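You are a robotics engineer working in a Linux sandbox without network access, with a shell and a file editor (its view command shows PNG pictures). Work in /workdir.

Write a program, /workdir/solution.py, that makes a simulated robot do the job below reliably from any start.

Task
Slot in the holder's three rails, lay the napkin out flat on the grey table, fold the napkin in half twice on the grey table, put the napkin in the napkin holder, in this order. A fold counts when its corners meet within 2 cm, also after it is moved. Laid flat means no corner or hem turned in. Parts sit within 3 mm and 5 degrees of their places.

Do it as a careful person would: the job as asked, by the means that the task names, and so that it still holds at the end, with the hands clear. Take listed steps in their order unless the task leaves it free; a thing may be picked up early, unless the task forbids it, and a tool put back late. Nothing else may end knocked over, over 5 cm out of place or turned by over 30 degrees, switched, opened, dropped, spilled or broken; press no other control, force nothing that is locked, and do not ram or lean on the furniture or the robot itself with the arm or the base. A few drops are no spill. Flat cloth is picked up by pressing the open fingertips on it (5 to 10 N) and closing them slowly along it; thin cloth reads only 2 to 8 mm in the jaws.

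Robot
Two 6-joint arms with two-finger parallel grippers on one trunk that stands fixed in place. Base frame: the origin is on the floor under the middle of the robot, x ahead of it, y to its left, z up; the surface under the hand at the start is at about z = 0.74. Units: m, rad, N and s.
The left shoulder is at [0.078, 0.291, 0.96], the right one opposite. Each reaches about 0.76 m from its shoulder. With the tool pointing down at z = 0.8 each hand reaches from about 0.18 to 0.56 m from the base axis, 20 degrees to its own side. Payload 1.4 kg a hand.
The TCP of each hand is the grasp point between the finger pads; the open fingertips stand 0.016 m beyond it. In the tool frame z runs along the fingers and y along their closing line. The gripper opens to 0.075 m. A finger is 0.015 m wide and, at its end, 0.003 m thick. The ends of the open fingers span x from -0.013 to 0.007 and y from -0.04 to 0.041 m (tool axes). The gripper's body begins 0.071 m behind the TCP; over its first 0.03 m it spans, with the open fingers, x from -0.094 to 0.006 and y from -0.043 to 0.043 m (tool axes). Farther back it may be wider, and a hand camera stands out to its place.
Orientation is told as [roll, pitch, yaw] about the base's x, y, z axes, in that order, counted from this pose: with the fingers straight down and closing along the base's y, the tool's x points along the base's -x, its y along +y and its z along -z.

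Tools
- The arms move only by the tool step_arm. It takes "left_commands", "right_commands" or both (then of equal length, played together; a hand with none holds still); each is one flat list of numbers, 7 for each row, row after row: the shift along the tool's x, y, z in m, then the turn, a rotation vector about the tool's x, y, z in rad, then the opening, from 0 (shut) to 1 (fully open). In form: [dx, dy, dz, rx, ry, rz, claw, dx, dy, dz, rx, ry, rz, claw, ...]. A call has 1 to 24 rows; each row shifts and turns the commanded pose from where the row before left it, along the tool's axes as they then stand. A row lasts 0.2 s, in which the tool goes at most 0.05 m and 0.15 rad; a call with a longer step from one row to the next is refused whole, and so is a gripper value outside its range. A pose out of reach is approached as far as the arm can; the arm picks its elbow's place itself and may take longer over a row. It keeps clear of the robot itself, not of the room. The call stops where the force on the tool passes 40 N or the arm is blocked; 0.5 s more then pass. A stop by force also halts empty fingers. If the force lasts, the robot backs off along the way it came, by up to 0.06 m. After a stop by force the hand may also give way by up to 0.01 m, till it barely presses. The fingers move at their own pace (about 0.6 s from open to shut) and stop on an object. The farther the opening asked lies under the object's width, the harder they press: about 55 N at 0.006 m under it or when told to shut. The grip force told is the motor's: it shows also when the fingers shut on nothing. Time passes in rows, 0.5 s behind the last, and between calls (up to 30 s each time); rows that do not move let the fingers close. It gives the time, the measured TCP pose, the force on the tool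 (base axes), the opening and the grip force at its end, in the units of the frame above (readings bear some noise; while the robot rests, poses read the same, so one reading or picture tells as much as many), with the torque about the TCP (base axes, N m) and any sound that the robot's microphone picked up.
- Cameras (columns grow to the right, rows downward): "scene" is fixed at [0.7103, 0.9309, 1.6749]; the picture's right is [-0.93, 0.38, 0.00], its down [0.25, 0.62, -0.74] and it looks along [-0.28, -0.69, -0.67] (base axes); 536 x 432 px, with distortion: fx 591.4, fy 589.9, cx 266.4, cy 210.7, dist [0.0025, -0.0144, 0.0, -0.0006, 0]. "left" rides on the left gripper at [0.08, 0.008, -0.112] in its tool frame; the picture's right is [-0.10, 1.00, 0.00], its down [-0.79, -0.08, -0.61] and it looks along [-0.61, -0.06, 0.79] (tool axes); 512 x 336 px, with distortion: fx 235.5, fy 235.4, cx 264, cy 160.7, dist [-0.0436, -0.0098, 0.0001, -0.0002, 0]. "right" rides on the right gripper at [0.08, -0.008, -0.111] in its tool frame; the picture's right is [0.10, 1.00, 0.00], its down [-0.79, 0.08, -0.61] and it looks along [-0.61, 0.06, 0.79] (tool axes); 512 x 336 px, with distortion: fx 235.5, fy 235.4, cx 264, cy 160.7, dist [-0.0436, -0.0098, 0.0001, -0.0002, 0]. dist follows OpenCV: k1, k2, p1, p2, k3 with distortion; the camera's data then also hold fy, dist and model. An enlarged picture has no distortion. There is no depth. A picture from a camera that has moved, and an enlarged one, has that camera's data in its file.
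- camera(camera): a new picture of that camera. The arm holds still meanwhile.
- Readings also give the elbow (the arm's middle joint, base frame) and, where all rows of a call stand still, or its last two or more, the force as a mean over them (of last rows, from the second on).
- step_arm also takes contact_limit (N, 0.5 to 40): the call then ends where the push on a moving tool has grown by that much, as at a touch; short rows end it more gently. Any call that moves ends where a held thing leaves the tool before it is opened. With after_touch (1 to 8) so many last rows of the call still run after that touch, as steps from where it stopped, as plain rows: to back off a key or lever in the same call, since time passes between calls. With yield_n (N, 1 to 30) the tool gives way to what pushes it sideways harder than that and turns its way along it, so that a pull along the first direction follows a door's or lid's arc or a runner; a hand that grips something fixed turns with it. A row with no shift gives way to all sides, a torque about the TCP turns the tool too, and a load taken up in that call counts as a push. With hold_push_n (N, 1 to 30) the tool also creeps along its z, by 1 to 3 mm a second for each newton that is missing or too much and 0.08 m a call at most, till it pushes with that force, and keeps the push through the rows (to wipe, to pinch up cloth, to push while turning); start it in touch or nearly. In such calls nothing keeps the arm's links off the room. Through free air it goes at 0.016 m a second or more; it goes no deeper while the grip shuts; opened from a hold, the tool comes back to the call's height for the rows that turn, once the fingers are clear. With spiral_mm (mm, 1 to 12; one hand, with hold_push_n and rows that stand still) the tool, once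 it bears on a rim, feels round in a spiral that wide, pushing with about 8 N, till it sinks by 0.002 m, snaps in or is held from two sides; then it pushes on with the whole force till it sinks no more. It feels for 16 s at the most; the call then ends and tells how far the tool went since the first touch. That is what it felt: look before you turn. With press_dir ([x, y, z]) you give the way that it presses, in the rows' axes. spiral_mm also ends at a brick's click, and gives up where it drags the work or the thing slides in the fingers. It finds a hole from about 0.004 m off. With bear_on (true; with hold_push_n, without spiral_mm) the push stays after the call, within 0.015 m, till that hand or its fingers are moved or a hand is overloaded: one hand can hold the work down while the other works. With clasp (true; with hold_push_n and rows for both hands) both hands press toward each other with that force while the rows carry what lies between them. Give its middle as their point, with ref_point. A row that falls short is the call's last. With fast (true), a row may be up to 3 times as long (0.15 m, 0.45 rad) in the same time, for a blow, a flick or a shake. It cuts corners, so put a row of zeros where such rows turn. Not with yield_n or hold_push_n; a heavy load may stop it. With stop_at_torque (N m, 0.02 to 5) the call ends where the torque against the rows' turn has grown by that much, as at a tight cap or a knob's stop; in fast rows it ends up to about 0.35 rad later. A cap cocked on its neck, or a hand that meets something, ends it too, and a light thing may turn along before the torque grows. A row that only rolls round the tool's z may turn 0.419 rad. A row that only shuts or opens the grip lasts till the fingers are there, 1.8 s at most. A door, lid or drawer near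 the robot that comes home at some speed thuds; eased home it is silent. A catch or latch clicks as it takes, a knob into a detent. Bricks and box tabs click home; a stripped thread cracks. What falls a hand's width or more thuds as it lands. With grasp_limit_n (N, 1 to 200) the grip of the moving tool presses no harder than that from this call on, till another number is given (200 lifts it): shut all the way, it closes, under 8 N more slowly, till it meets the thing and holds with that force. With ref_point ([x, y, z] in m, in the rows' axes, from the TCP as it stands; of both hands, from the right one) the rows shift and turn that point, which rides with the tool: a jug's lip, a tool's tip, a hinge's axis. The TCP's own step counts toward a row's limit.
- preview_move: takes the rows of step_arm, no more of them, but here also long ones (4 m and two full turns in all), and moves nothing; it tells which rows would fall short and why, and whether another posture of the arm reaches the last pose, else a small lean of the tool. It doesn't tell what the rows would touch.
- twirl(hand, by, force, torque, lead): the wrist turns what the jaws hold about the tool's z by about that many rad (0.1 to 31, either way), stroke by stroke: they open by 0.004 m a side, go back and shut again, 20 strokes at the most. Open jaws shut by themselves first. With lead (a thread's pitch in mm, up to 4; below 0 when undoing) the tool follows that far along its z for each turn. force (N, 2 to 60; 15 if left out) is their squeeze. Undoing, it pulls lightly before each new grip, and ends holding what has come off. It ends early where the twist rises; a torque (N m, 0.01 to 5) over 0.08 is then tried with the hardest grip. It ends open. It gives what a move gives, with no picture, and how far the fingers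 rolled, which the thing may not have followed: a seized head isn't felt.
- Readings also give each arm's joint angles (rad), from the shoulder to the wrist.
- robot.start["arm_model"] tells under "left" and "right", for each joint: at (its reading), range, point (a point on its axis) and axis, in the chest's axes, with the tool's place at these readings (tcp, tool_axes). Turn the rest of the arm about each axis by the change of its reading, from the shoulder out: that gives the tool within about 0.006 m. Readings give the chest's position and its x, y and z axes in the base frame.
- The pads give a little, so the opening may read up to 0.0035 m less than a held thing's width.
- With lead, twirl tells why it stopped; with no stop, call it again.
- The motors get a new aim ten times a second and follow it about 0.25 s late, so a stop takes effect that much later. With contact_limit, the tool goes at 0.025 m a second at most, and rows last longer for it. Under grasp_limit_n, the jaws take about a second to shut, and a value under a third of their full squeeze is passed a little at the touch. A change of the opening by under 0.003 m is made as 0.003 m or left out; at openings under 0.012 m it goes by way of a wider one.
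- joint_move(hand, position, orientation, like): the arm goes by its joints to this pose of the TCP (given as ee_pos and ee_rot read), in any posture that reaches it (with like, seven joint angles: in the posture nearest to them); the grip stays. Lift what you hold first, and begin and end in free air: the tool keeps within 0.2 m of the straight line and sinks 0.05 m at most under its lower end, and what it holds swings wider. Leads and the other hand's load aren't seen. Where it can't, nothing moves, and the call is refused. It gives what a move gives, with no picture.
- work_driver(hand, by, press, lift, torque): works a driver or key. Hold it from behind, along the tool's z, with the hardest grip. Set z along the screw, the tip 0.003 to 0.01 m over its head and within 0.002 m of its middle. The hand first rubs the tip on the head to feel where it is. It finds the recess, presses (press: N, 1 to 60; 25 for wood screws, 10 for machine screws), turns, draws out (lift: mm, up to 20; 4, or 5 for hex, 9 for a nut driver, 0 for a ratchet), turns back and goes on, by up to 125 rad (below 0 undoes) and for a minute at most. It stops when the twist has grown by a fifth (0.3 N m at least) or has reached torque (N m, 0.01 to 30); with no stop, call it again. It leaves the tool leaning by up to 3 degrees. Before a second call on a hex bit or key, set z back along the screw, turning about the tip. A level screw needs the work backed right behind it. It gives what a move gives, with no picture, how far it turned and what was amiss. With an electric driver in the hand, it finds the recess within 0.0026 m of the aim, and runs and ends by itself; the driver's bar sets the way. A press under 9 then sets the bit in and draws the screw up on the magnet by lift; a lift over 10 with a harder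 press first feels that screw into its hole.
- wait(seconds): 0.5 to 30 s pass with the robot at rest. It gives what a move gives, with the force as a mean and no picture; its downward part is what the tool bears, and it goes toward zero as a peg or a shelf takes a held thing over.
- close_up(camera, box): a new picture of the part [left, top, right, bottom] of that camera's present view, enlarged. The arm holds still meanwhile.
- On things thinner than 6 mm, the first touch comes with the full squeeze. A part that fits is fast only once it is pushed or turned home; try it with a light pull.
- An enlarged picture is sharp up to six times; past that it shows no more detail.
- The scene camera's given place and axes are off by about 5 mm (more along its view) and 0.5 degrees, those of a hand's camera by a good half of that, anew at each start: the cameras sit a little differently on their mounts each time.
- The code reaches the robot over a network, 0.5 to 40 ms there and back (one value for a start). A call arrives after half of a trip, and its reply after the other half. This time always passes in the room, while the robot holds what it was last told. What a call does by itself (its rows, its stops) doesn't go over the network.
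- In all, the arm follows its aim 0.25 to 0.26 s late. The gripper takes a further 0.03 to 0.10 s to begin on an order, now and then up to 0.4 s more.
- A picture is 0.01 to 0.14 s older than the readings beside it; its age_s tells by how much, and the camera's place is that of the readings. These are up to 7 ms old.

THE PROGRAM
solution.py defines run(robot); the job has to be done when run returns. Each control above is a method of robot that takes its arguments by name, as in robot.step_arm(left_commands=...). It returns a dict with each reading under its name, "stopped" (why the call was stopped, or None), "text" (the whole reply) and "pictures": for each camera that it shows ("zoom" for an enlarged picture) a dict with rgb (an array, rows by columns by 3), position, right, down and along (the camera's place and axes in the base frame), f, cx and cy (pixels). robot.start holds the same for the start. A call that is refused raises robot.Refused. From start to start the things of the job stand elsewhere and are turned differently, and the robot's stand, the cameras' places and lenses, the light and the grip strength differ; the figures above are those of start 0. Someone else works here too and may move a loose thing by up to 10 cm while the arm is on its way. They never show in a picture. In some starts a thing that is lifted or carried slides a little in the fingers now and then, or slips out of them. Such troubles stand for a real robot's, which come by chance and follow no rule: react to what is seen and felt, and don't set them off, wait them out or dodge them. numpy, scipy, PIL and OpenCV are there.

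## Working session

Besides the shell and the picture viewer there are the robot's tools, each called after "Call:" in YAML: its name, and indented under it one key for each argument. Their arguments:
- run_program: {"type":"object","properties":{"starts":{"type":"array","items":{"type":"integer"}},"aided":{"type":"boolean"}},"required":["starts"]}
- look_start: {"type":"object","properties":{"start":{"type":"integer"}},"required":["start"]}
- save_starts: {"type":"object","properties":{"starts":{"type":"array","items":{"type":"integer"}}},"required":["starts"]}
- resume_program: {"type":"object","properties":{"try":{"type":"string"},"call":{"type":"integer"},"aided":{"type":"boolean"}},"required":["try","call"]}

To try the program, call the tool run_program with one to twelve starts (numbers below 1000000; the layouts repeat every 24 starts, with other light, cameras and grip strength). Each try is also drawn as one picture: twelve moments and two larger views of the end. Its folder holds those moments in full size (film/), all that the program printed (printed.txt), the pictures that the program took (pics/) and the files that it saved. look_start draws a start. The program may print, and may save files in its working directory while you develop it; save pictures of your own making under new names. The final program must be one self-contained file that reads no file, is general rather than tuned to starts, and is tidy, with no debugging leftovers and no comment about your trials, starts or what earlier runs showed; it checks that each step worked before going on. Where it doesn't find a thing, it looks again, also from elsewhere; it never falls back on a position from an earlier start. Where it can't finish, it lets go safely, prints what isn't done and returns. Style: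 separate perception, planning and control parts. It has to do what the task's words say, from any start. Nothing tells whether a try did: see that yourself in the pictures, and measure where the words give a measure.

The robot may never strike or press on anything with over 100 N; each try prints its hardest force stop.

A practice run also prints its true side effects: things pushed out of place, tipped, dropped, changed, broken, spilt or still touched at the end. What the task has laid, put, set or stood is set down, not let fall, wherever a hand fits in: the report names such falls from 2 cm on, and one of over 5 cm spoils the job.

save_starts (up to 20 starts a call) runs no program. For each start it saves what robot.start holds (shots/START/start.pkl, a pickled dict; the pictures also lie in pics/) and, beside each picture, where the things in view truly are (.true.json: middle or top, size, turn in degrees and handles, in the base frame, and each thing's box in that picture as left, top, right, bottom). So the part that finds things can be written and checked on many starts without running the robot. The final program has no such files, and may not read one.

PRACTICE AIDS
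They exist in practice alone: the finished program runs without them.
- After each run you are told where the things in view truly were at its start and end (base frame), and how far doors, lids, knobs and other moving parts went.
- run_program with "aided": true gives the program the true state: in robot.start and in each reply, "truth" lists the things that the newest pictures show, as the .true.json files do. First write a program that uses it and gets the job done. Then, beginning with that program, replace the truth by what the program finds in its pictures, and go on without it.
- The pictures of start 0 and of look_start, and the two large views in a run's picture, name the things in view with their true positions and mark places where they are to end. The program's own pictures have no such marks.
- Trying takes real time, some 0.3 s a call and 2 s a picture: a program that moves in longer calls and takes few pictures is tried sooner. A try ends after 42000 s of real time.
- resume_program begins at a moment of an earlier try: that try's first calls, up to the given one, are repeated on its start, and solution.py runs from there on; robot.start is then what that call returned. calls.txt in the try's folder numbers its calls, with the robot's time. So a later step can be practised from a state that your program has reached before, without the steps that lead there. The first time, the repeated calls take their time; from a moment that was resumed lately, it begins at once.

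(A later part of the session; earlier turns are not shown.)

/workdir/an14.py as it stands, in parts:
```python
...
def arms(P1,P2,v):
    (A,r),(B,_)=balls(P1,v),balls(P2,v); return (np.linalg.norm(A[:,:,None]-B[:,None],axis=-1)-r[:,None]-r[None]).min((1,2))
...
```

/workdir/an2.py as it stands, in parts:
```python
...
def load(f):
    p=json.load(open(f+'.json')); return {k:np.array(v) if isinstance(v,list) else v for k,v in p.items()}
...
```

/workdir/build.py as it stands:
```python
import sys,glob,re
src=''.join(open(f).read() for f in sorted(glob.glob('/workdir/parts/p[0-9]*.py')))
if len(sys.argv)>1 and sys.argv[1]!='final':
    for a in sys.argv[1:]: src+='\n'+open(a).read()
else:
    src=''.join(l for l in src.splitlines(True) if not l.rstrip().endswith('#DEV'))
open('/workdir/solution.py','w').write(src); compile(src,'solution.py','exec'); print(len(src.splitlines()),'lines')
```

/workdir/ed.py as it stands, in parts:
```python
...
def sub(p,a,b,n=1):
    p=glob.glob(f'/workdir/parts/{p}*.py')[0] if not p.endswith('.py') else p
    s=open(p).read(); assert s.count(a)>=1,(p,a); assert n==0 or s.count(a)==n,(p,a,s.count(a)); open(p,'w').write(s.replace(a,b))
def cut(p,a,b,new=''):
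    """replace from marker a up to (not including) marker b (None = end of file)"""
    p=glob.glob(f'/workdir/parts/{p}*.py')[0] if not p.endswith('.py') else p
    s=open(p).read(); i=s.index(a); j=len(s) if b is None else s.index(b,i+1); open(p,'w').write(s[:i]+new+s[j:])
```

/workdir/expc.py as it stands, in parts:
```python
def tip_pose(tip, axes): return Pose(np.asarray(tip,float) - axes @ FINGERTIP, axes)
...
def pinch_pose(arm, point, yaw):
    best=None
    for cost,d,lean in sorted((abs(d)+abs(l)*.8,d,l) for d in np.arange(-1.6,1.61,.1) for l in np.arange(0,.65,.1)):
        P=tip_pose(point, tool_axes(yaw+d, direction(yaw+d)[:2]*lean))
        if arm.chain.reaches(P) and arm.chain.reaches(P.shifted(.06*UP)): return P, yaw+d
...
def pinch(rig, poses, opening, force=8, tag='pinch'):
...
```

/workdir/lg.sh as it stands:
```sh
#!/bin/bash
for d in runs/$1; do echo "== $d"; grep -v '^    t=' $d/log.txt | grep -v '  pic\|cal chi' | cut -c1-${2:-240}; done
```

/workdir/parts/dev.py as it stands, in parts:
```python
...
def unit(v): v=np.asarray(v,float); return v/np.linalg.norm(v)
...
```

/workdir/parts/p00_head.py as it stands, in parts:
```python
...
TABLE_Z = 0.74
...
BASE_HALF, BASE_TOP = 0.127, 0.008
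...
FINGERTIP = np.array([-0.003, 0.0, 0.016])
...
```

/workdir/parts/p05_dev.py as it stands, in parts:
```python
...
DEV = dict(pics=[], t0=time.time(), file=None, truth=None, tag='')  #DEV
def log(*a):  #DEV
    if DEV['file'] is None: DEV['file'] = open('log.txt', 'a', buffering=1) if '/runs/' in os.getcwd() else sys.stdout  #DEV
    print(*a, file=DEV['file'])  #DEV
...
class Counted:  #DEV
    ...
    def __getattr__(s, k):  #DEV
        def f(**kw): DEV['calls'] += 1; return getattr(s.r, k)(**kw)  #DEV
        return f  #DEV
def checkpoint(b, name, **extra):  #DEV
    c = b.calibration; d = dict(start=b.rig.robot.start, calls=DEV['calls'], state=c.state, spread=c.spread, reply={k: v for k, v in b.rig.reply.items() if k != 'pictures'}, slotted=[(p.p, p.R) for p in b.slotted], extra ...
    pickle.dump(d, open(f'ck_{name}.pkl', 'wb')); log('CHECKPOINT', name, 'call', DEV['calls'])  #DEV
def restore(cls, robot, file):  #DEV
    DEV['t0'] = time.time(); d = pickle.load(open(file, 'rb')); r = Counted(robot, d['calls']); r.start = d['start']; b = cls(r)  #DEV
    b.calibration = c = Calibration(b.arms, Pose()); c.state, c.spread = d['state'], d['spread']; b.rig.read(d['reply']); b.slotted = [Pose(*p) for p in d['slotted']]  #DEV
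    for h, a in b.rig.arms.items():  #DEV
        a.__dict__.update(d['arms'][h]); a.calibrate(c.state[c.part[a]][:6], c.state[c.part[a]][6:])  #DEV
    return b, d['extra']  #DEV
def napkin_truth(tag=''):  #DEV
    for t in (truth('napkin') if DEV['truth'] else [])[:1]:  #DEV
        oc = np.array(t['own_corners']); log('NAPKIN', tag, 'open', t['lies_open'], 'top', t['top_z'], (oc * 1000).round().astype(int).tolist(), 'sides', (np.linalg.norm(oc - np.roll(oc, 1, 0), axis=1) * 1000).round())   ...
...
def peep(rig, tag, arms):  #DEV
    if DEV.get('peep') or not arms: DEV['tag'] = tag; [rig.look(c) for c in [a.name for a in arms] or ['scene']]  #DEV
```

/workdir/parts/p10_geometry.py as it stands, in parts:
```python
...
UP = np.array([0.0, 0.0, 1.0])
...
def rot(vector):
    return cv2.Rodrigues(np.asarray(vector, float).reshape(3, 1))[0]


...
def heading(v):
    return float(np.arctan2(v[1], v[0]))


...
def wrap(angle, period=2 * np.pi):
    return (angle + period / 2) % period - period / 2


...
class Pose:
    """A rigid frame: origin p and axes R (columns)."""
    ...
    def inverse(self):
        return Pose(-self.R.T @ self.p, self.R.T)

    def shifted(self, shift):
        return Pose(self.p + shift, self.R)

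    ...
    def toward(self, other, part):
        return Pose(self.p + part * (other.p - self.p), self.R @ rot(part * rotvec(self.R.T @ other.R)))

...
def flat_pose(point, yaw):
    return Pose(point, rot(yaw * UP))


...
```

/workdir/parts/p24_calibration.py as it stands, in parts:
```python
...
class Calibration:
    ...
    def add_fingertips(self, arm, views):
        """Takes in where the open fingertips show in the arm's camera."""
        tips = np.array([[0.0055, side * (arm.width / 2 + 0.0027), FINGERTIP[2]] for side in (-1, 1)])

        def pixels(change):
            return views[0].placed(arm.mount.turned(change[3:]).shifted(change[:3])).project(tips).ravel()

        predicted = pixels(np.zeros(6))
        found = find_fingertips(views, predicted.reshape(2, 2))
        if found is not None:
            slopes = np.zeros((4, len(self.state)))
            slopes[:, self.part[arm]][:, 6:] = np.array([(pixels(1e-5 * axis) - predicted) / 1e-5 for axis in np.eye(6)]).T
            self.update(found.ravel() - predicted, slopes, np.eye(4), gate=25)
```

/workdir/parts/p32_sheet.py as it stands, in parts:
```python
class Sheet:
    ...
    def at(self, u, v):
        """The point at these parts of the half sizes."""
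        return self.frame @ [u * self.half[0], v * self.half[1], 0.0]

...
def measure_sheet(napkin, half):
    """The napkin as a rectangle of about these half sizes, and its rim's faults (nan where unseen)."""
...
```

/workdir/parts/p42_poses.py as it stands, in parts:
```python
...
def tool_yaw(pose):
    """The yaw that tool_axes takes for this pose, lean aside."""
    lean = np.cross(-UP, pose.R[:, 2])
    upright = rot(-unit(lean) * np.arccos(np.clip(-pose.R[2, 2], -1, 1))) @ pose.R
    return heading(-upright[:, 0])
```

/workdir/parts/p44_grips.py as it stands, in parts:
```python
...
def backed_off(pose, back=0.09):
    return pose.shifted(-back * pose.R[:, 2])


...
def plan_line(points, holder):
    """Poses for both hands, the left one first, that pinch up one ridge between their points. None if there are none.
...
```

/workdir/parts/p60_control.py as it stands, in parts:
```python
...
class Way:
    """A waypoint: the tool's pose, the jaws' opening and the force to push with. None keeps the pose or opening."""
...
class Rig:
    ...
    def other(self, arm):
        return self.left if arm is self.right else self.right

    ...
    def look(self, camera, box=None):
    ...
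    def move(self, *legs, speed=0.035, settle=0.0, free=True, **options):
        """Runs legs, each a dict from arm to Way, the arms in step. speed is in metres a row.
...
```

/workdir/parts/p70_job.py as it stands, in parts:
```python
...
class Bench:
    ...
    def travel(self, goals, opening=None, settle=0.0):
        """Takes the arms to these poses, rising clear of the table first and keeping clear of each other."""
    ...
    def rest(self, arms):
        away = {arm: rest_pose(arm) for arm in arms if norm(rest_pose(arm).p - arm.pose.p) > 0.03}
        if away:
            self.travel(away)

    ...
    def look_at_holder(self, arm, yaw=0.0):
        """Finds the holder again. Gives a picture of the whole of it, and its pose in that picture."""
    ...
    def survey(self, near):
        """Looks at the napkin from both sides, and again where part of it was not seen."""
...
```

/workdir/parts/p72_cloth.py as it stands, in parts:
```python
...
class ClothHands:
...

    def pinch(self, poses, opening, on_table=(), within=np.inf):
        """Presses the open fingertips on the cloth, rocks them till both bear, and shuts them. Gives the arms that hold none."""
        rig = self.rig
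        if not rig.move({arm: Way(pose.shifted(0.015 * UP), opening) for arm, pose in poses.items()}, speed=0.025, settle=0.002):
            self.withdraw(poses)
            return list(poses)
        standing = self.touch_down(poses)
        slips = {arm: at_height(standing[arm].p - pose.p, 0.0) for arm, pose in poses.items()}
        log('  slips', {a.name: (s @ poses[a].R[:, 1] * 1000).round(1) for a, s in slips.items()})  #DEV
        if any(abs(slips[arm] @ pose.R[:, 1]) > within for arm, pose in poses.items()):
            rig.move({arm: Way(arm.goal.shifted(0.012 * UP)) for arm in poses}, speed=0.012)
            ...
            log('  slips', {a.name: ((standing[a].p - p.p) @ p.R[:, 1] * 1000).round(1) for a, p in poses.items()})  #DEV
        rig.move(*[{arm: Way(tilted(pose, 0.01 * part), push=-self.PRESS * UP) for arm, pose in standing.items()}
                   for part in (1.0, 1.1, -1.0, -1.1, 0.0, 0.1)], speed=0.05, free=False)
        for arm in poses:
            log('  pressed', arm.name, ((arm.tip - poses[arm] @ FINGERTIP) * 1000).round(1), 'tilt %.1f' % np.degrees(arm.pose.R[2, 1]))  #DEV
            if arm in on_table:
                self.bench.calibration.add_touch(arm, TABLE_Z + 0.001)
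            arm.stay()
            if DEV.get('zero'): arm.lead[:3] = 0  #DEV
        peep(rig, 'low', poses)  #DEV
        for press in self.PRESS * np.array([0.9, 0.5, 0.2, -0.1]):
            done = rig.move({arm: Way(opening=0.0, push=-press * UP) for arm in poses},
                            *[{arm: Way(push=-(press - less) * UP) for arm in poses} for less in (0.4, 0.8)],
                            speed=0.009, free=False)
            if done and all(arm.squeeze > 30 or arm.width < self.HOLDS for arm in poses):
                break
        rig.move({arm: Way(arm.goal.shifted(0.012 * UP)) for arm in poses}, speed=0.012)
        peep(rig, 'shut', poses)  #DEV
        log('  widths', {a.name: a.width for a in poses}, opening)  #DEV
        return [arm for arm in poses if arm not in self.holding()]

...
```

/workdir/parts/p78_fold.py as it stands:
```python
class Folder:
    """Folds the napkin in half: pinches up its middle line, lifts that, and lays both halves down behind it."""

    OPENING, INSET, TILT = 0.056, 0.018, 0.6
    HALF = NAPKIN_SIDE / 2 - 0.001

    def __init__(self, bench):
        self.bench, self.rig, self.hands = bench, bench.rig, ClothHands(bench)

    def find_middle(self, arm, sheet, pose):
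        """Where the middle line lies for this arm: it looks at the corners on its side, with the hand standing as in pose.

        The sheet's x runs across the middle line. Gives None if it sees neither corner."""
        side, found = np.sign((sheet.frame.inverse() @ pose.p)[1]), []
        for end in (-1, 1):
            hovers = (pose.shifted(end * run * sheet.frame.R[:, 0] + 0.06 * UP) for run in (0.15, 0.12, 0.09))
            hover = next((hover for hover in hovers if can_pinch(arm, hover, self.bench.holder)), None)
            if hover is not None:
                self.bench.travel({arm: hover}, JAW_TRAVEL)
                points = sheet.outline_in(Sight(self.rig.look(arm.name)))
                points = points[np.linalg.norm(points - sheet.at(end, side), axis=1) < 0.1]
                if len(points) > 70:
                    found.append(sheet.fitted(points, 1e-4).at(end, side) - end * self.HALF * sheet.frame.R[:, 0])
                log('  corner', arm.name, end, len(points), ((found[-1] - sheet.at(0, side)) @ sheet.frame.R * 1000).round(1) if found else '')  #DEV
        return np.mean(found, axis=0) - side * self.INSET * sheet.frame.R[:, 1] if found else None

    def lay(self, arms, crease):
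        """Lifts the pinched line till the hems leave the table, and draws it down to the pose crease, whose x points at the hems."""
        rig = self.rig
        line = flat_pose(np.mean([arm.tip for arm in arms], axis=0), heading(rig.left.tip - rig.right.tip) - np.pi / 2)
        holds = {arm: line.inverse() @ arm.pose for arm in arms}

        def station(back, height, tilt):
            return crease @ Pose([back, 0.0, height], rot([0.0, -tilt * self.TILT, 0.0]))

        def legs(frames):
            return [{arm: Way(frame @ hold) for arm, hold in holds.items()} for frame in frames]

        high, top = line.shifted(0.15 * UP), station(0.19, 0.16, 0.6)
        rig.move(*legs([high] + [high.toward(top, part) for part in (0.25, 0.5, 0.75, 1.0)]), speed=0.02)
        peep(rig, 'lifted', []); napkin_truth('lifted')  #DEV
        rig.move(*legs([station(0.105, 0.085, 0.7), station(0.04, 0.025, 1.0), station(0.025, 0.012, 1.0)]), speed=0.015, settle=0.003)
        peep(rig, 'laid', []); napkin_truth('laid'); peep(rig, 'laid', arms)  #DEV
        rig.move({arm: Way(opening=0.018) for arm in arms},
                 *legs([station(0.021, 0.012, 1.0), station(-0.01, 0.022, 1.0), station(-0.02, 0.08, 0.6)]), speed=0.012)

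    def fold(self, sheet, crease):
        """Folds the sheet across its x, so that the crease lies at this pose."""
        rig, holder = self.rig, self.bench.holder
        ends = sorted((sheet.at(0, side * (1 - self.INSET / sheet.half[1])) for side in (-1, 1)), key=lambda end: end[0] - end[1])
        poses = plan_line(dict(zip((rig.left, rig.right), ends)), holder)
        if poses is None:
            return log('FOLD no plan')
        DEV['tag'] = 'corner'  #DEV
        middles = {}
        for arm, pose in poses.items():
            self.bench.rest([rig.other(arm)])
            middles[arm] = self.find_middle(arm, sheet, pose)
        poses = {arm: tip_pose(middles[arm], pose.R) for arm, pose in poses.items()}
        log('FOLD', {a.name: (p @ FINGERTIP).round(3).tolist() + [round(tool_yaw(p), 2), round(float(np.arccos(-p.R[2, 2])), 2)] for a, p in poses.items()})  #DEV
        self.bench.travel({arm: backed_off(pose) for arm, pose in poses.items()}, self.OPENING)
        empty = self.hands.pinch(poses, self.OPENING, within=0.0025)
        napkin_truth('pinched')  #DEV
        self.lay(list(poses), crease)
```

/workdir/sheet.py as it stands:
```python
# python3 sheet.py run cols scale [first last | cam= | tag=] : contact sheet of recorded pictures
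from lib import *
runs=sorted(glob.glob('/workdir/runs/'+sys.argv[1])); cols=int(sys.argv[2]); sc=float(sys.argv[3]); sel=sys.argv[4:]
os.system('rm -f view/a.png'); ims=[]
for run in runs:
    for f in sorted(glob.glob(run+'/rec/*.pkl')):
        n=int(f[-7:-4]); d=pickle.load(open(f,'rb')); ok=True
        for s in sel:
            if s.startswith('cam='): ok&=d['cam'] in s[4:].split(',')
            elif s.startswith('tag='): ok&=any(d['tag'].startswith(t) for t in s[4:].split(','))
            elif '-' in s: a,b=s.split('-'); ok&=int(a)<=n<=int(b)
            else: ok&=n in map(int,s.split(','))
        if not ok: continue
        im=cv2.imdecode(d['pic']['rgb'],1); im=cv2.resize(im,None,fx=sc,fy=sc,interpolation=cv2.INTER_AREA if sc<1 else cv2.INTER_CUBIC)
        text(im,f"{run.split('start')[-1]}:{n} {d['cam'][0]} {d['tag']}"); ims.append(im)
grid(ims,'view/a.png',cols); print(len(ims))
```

```bash
cd /workdir && cat > e1.py <<'EOF'
from ed import *
sub('p72','''    def pinch(self, poses, opening, on_table=(), within=np.inf):
        """Presses the open fingertips on the cloth, rocks them till both bear, and shuts them. Gives the arms that hold none."""
''','''    def pinch(self, poses, opening, on_table=(), within=np.inf, sweep=(0.0, 0.0, 0.0)):
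        """Presses the open fingertips on the cloth, rocks them till both bear, and shuts them while the hands shift by sweep.

        Gives the arms that hold none."""
''')
sub('p72','''            if DEV.get('zero'): arm.lead[:3] = 0  #DEV
''','''            arm.lead[:3] = 0.0
''')
sub('p72','''        for press in self.PRESS * np.array([0.9, 0.5, 0.2, -0.1]):
            done = rig.move({arm: Way(opening=0.0, push=-press * UP) for arm in poses},
''','''        ends = {arm: arm.goal.shifted(sweep) for arm in poses}
        for press in self.PRESS * np.array([0.9, 0.4, 0.1, -0.1]):
            done = rig.move({arm: Way(end, 0.0, -press * UP) for arm, end in ends.items()},
''')
cut('p78','    def lay(self','    def fold(self','''    def lay(self, arms, crease, bite, over=0.0):
        """Lifts the pinched line till the hems hang clear by over, and draws it down to the pose crease, whose x points at the hems.

        bite is how far the cloth reaches up between the fingers."""
        rig, free = self.rig, self.HALF - bite
        across = heading(arms[0].tip - arms[1].tip) + np.pi / 2 if len(arms) == 2 else heading(arms[0].pose.R[:, 1])
        line = flat_pose(np.mean([arm.tip for arm in arms], axis=0), crease.yaw + wrap(across - crease.yaw, np.pi))
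        holds = {arm: line.inverse() @ arm.pose for arm in arms}

        def station(back, height, tilt):
            return crease @ Pose([bite + back, 0.0, height], rot([0.0, -tilt * self.TILT, 0.0]))

        def legs(frames):
            return [{arm: Way(frame @ hold) for arm, hold in holds.items()} for frame in frames]

        high, top = line.shifted((free + over + 0.013) * UP), station(free + 0.025, free + 0.023, 0.6)
        rig.move(*legs([high] + [high.toward(top.shifted(over * UP), part) for part in (0.25, 0.5, 0.75, 1.0)] + [top]), speed=0.02)
        peep(rig, 'lifted', []); napkin_truth('lifted')  #DEV
        rig.move(*legs([station(0.56 * free, 0.62 * free, 0.7), station(0.012, 0.025, 1.0), station(-0.003, 0.012, 1.0)]), speed=0.015, settle=0.003)
        peep(rig, 'laid', []); napkin_truth('laid'); peep(rig, 'laid', arms)  #DEV
        rig.move({arm: Way(opening=0.018) for arm in arms},
                 *legs([station(-0.007, 0.012, 1.0), station(-bite - 0.01, 0.022, 1.0), station(-bite - 0.02, 0.08, 0.6)]), speed=0.012)

''')
cut('p78','    def fold(self',None,'''    def fold(self, sheet, crease, insets, opening):
        """Folds the sheet across its x, so that the crease lies at this pose."""
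        rig, holder = self.rig, self.bench.holder
        ends = sorted((sheet.at(0, side) for side in (-1, 1)), key=lambda end: end[0] - end[1])
        insets = dict(zip((rig.left, rig.right), (inset * unit(sheet.frame.p - end) for inset, end in zip(insets, ends))))
        poses = plan_line({arm: end + inset for end, (arm, inset) in zip(ends, insets.items())}, holder)
        if poses is None:
            return log('FOLD no plan')
        DEV['tag'] = 'corner'  #DEV
        middles = {}
        for arm, pose in poses.items():
            self.bench.rest([rig.other(arm)])
            middles[arm] = self.find_middle(arm, sheet, pose) + insets[arm] if DEV.get('middle', 1) else pose @ FINGERTIP
        poses = {arm: tip_pose(middles[arm], pose.R) for arm, pose in poses.items()}
        log('FOLD', {a.name: (p @ FINGERTIP).round(3).tolist() + [round(tool_yaw(p), 2), round(float(np.arccos(-p.R[2, 2])), 2)] for a, p in poses.items()})  #DEV
        self.bench.travel({arm: backed_off(pose) for arm, pose in poses.items()}, opening)
        empty = self.hands.pinch(poses, opening, within=0.0025)
        napkin_truth('pinched')  #DEV
        self.lay(list(poses), crease, opening / 2)

    def take_crease(self, arm, crease, bite):
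        """Pins the folded napkin with one finger, bite inside the crease, and sweeps the crease up to it with the other."""
        opening, inward = bite + 0.016, crease.R[:, 0]
        pose = pinch_pose(arm, crease.p + (bite - opening / 2) * inward, wrap(crease.yaw + np.pi / 2 + 0.8, np.pi) - 0.8, 0.0, self.bench.holder)[0]
        self.bench.travel({arm: backed_off(pose)}, opening)
        return not self.hands.pinch({arm: pose}, opening, within=0.003, sweep=opening / 2 * inward)
''')
sub('p78',' - side * self.INSET * sheet.frame.R[:, 1] if found',' if found')
sub('p78','    OPENING, INSET, TILT = 0.056, 0.018, 0.6\n','    TILT = 0.6\n')
EOF
cat ed.py; python e1.py; cat > exp.py <<'EOF'
def run(robot):
    b,extra=restore(Bench,robot,'/workdir/runs/032_start24/ck_fold1.pkl'); DEV['limit']=1500; rig=b.rig; f=Folder(b); DEV['peep']=True; DEV['middle']=0
    try:
        DEV['tag']='survey1'; n=b.survey(np.array([.42,-.12,TABLE_Z])); napkin_truth('folded')
        sheet,faults=measure_sheet(n,(.165,.0825)); log('SHEET',sheet.frame.p,sheet.frame.yaw,sheet.half,np.nanmax(faults))
        crease=flat_pose([.40,-.14,TABLE_Z],1.12-np.pi); f.TILT=.45
        f.fold(sheet,crease,(.02,.04),.074)
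        DEV['tag']='survey2'; n=b.survey(crease@[.08,0,0]); napkin_truth('folded'); checkpoint(b,'fold2')
        sheet,faults=measure_sheet(n,(.0825,.0825)); log('SHEET',sheet.frame.p,sheet.frame.yaw,sheet.half,np.nanmax(faults))
    except KeyboardInterrupt: log('watchdog')
EOF
python build.py exp.py
```

```text
import glob
def sub(p,a,b,n=1):
    p=glob.glob(f'/workdir/parts/{p}*.py')[0] if not p.endswith('.py') else p
    s=open(p).read(); assert s.count(a)>=1,(p,a); assert n==0 or s.count(a)==n,(p,a,s.count(a)); open(p,'w').write(s.replace(a,b))
def cut(p,a,b,new=''):
    """replace from marker a up to (not including) marker b (None = end of file)"""
    p=glob.glob(f'/workdir/parts/{p}*.py')[0] if not p.endswith('.py') else p
    s=open(p).read(); i=s.index(a); j=len(s) if b is None else s.index(b,i+1); open(p,'w').write(s[:i]+new+s[j:])
2171 lines
```

Call:
resume_program:
  try: "032_start24"
  call: 183
  aided: true

```text
start 24: the program ran to its end; ended at 315 s after 48 calls; force stops 0; side effects: none; picture: runs/037_start24/film.png
truly, at the start (base frame, m): rhinestone rail middle [0.286, 0.281, 0.752], turned -99.0 degrees; rhinestone rail middle [0.338, 0.253, 0.752], turned 87.0 degrees; rhinestone rail middle [0.372, 0.257, 0.752], turned -89.0 degrees; napkin middle [0.458, -0.135, 0.755], its own corners [[0.472, -0.083, 0.741], [0.554, -0.101, 0.756], [0.523, -0.224, 0.741], [0.333, -0.131, 0.741]], 37% lying open; grey table top [0.595, -0.02, 0.74], turned -90.0 degrees; napkin holder top [0.54, 0.255, 0.748], turned -90.0 degrees; napkin holder middle [0.54, 0.255, 0.766], turned -90.0 degrees; little drawer middle [0.344, 0.505, 0.755], turned -90.0 degrees; little drawer middle [0.499, 0.465, 0.755], turned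 -90.0 degrees
truly, at the end (base frame, m): rhinestone rail middle [0.286, 0.281, 0.752], turned -99.0 degrees; rhinestone rail middle [0.338, 0.253, 0.752], turned 87.0 degrees; rhinestone rail middle [0.372, 0.257, 0.752], turned -89.0 degrees; napkin middle [0.368, -0.183, 0.746], its own corners [[0.388, -0.253, 0.741], [0.392, -0.258, 0.74], [0.372, -0.292, 0.752], [0.395, -0.291, 0.75]], 26% lying open; grey table top [0.595, -0.02, 0.74], turned -90.0 degrees; napkin holder top [0.54, 0.255, 0.748], turned -90.0 degrees; red tape gun middle [0.449, -0.526, 0.769], turned 10.0 degrees; napkin holder middle [0.54, 0.255, 0.766], turned -90.0 degrees
truly, parts that move: brown carton left bottom flap turns from 90 (shut) to 0 (open) degrees: 0 at the start, 0 to 0 on the way, 0 at the end; brown carton front bottom flap turns from 90 (shut) to 0 (open) degrees: 0 at the start, 0 to 0 on the way, 0 at the end; brown carton left wall turns from 90 (shut) to 0 (open) degrees: 2 at the start, 2 to 2 on the way, 2 at the end; brown carton left top flap turns from 90 (shut) to 0 (open) degrees: 0 at the start, 0 to 0 on the way, 0 at the end
```

```bash
cd /workdir; ./lg.sh '037*'; python sheet.py 037_start24 4 0.9
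```

```text
== runs/037_start24
NAPKIN folded open 0.5 top 0.76 [[583, 0, 741], [567, -20, 755], [411, -301, 753], [391, -246, 741]] sides [312.  29. 321.  60.]
SHEET [ 0.4302 -0.1261  0.74  ] 1.106180129360167 [0.1707 0.0805] 0.012795013561534962
FOLD {'left': [0.376, -0.099, 0.74, -0.46, 0.7], 'right': [0.466, -0.144, 0.74, -0.46, 0.3]}
  ROUTE gap 0.021 [['left', 'right']]
  slips {'left': np.float64(-5.9), 'right': np.float64(2.2)}
  slips {'left': np.float64(1.7), 'right': np.float64(-0.9)}
  pressed left [0.7 0.  8.5] tilt -1.1
  pressed right [ 0.7 -2.6  1.6] tilt -0.4
  widths {'left': 0.0025, 'right': 0.0032} 0.074
NAPKIN pinched open 0.38 top 0.785 [[555, -12, 741], [544, -55, 754], [430, -263, 741], [405, -201, 741]] sides [241.  46. 238.  67.]
    TEXT left hand out of reach, approached as far as the arm can: row 20 (row 20: the arm would meet the other arm; short by 0.013 m and 0.017 rad)
  RESYNC left [ 2.  2.  0.  0.  0. -2.] 295.6 
  RESYNC refused
    TEXT left hand out of reach, approached as far as the arm can: row 1 (row 1: the arm would meet the other arm; short by 0.017 m and 0.035 rad)
  RESYNC left [0. 2. 0. 0. 0. 0.] 297.1 
  RESYNC right [ 1. -2.  2. -2.  0.  0.] 297.8 
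NAPKIN lifted open 0.08 top 0.915 [[394, -304, 741], [397, -307, 778], [383, -358, 765], [408, -334, 780]] sides [51. 37. 54. 38.]
    TEXT right hand out of reach, approached as far as the arm can: row 1 (row 1: the arm would meet the other arm; short by 0.025 m and 0.017 rad)
  RESYNC left [-2.  6. -3.  0.  3.  2.] 299.4 
  RESYNC right [2. 0. 0. 0. 0. 0.] 300.1 
NAPKIN laid open 0.23 top 0.781 [[404, -277, 741], [407, -281, 741], [396, -318, 749], [420, -311, 749]] sides [38.  5. 39. 25.]
NAPKIN folded open 0.26 top 0.772 [[388, -253, 741], [392, -258, 740], [372, -292, 752], [395, -291, 750]] sides [40.  6. 41. 23.]
CHECKPOINT fold2 call 231
SHEET [ 0.3625 -0.1899  0.74  ] -0.6397320599538587 [0.0859 0.0877] 0.016232190969852952
12
```

View /workdir/view/a.png

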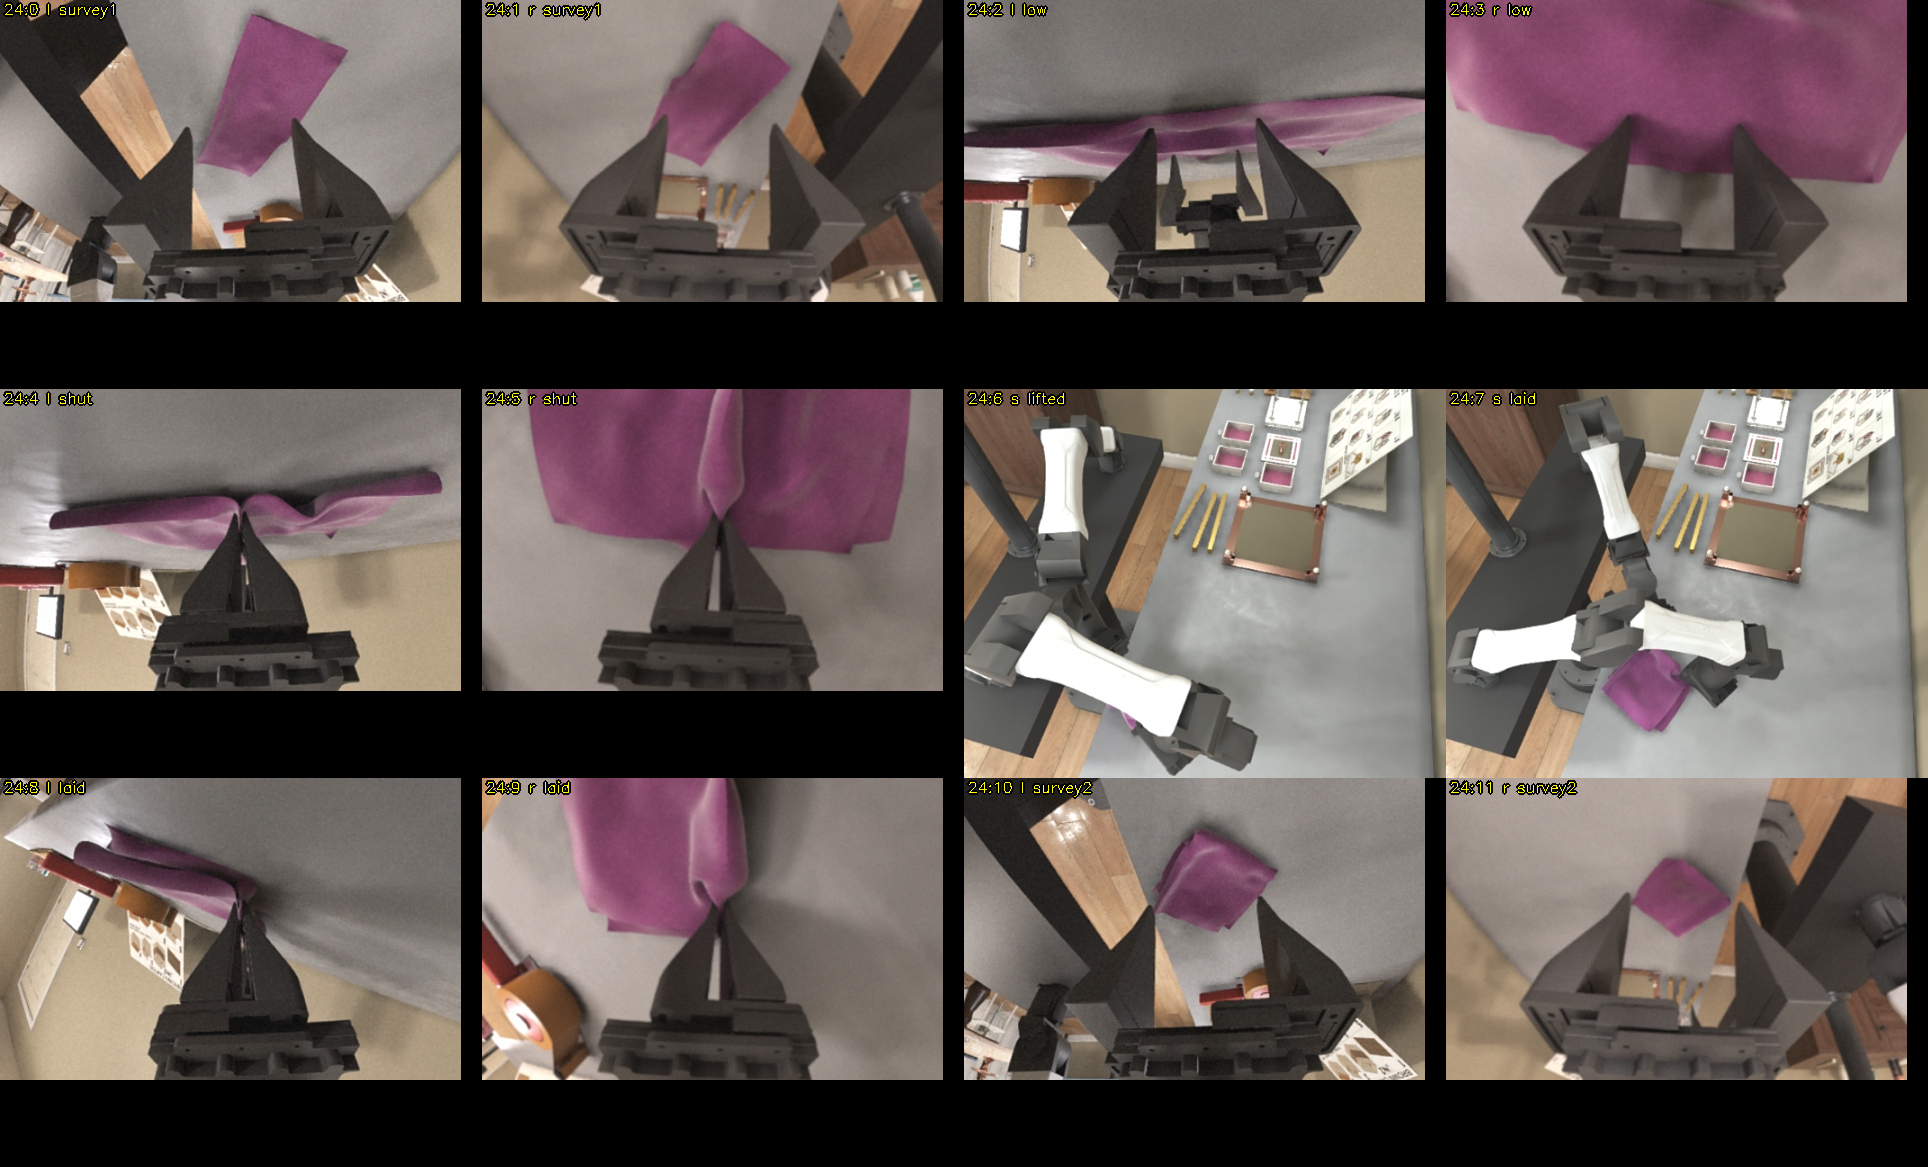

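```bash
cd /workdir; cat > exp.py <<'EOF'
def run(robot):
    b,extra=restore(Bench,robot,'/workdir/runs/037_start24/ck_fold2.pkl'); DEV['limit']=1200; rig=b.rig; f=Folder(b); DEV['peep']=True
    try:
        DEV['tag']='survey2'; n=b.survey(np.array([.36,-.19,TABLE_Z])); napkin_truth('folded')
        sheet,faults=measure_sheet(n,(.0825,.0825)); log('SHEET',sheet.frame.p,sheet.frame.yaw,sheet.half,np.nanmax(faults))
        b.rest([rig.right])
        log('TOOK',f.take_crease(rig.left,flat_pose(sheet.at(0,1),sheet.frame.yaw-np.pi/2),.048)); rig.look('scene'); napkin_truth('taken'); checkpoint(b,'taken')
        f.lay([rig.left],b.holder@Pose([-.085,0,BASE_TOP]),.04,.055)
        b.rest([rig.left]); rig.look('scene'); b.look_at_holder(rig.left); napkin_truth('end')
    except KeyboardInterrupt: log('watchdog')
EOF
python build.py exp.py
```

```text
2171 lines
```

Call:
resume_program:
  try: "037_start24"
  call: 231
  aided: true

```text
refused: call: 1 to 230 in that try
```

```bash
cd /workdir; ./lg.sh '038*'; python sheet.py 038_start24 4 0.9
```

```text
== runs/038*grep: runs/038*/log.txt: No such file or directory
Traceback (most recent call last):
  File "/workdir/sheet.py", line 16, in <module>
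    grid(ims,'view/a.png',cols); print(len(ims))
    ~~~~^^^^^^^^^^^^^^^^^^^^^^^
  File "/workdir/grid.py", line 5, in grid
    h=max(i.shape[0] for i in ims); w=max(i.shape[1] for i in ims)
ValueError: max() iterable argument is empty
```

```bash
cd /workdir && python - <<'EOF'
from ed import *
sub('p05',"def f(**kw): DEV['calls'] += 1; return getattr(s.r, k)(**kw)  #DEV","def f(**kw): r = getattr(s.r, k)(**kw); DEV['calls'] += 1; return r  #DEV")
import pickle
d=pickle.load(open('runs/037_start24/ck_fold2.pkl','rb')); d['calls']=230; pickle.dump(d,open('runs/037_start24/ck_fold2.pkl','wb'))
EOF
python build.py exp.py; tail -4 runs/037_start24/calls.txt | cut -c1-100
```

```text
2171 lines
227 309.3 s step_arm
228 314.5 s step_arm
229 314.5 s camera
230 314.6 s camera
```

Call:
resume_program:
  try: "037_start24"
  call: 230
  aided: true

```text
start 24: the program ran to its end; ended at 356 s after 26 calls; force stops 0; side effects: none; picture: runs/038_start24/film.png
truly, at the start (base frame, m): rhinestone rail middle [0.286, 0.281, 0.752], turned -99.0 degrees; rhinestone rail middle [0.338, 0.253, 0.752], turned 87.0 degrees; rhinestone rail middle [0.372, 0.257, 0.752], turned -89.0 degrees; napkin middle [0.458, -0.135, 0.755], its own corners [[0.472, -0.083, 0.741], [0.554, -0.101, 0.756], [0.523, -0.224, 0.741], [0.333, -0.131, 0.741]], 37% lying open; grey table top [0.595, -0.02, 0.74], turned -90.0 degrees; napkin holder top [0.54, 0.255, 0.748], turned -90.0 degrees; napkin holder middle [0.54, 0.255, 0.766], turned -90.0 degrees; little drawer middle [0.344, 0.505, 0.755], turned -90.0 degrees; little drawer middle [0.499, 0.465, 0.755], turned -90.0 degrees
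truly, at the end (base frame, m): rhinestone rail middle [0.286, 0.281, 0.752], turned -99.0 degrees; rhinestone rail middle [0.338, 0.253, 0.752], turned 87.0 degrees; rhinestone rail middle [0.372, 0.257, 0.752], turned -89.0 degrees; napkin middle [0.551, 0.266, 0.756], its own corners [[0.638, 0.218, 0.749], [0.627, 0.22, 0.77], [0.614, 0.199, 0.749], [0.621, 0.2, 0.749]], 24% lying open; grey table top [0.595, -0.02, 0.74], turned -90.0 degrees; napkin holder top [0.54, 0.255, 0.748], turned -90.0 degrees; red tape gun middle [0.449, -0.526, 0.769], turned 10.0 degrees; napkin holder middle [0.54, 0.255, 0.766], turned -90.0 degrees; little drawer middle [0.499, 0.465, 0.755], turned -90.0 degrees; little drawer middle [0.344, 0.505, 0.755], turned -90.0 degrees; brown carton left bottom flap middle [0.358, -0.715, 0.748], turned to 0.0 degrees (shut 90.0, open 0.0); brown carton front bottom flap middle [0.354, -0.74, 0.742], turned to 0.0 degrees (shut 90.0, open 0.0); brown carton left wall middle [0.445, -0.715, 0.748], turned to 2.0 degrees (shut 90.0, open 0.0); brown carton middle [0.445, -0.74, 0.742], turned -90.0 degrees; brown carton left top flap middle [0.533, -0.715, 0.748], turned to 0.0 degrees (shut 90.0, open 0.0)
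truly, parts that move: brown carton left bottom flap turns from 90 (shut) to 0 (open) degrees: 0 at the start, 0 to 0 on the way, 0 at the end; brown carton left wall turns from 90 (shut) to 0 (open) degrees: 2 at the start, 2 to 2 on the way, 2 at the end; brown carton front bottom flap turns from 90 (shut) to 0 (open) degrees: 0 at the start, 0 to 0 on the way, 0 at the end; brown carton left top flap turns from 90 (shut) to 0 (open) degrees: 0 at the start, 0 to 0 on the way, 0 at the end
```

```bash
cd /workdir; ./lg.sh '038*'; tail -2 runs/038*/log.txt | cut -c1-60;  python sheet.py 038_start24 4 0.9
```

```text
== runs/038_start24
NAPKIN folded open 0.26 top 0.77 [[386, -263, 741], [391, -257, 741], [378, -290, 760], [401, -288, 755]] sides [32.  8. 40. 24.]
SHEET [ 0.3654 -0.1897  0.74  ] -0.6212717209761351 [0.0857 0.0873] 0.012577166537213602
  slips {'left': np.float64(-0.5)}
  pressed left [ 2.1 -2.8  5.5] tilt -0.6
  widths {'left': 0.0025} 0.064
TOOK True
NAPKIN taken open 0.23 top 0.779 [[381, -285, 741], [396, -260, 740], [385, -296, 750], [406, -292, 754]] sides [29. 29. 39. 22.]
CHECKPOINT taken call 245
NAPKIN lifted open 0.08 top 0.909 [[644, 221, 749], [650, 254, 752], [637, 191, 766], [646, 201, 756]] sides [21. 34. 66. 17.]
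NAPKIN laid open 0.21 top 0.795 [[636, 219, 750], [623, 218, 771], [615, 199, 749], [621, 200, 749]] sides [24. 25. 30.  6.]
  holder left score 0.67 agree 229 3
NAPKIN end open 0.24 top 0.788 [[638, 218, 749], [627, 220, 770], [614, 199, 749], [621, 200, 749]] sides [25. 24. 32.  7.]
  cal chi 0.2 err [ 1.4 -0.4 -0.   1.2  3.9  0. ]
NAPKIN end open 0.24 top 0.788 [[638, 218, 749], [627, 220, 
10
```

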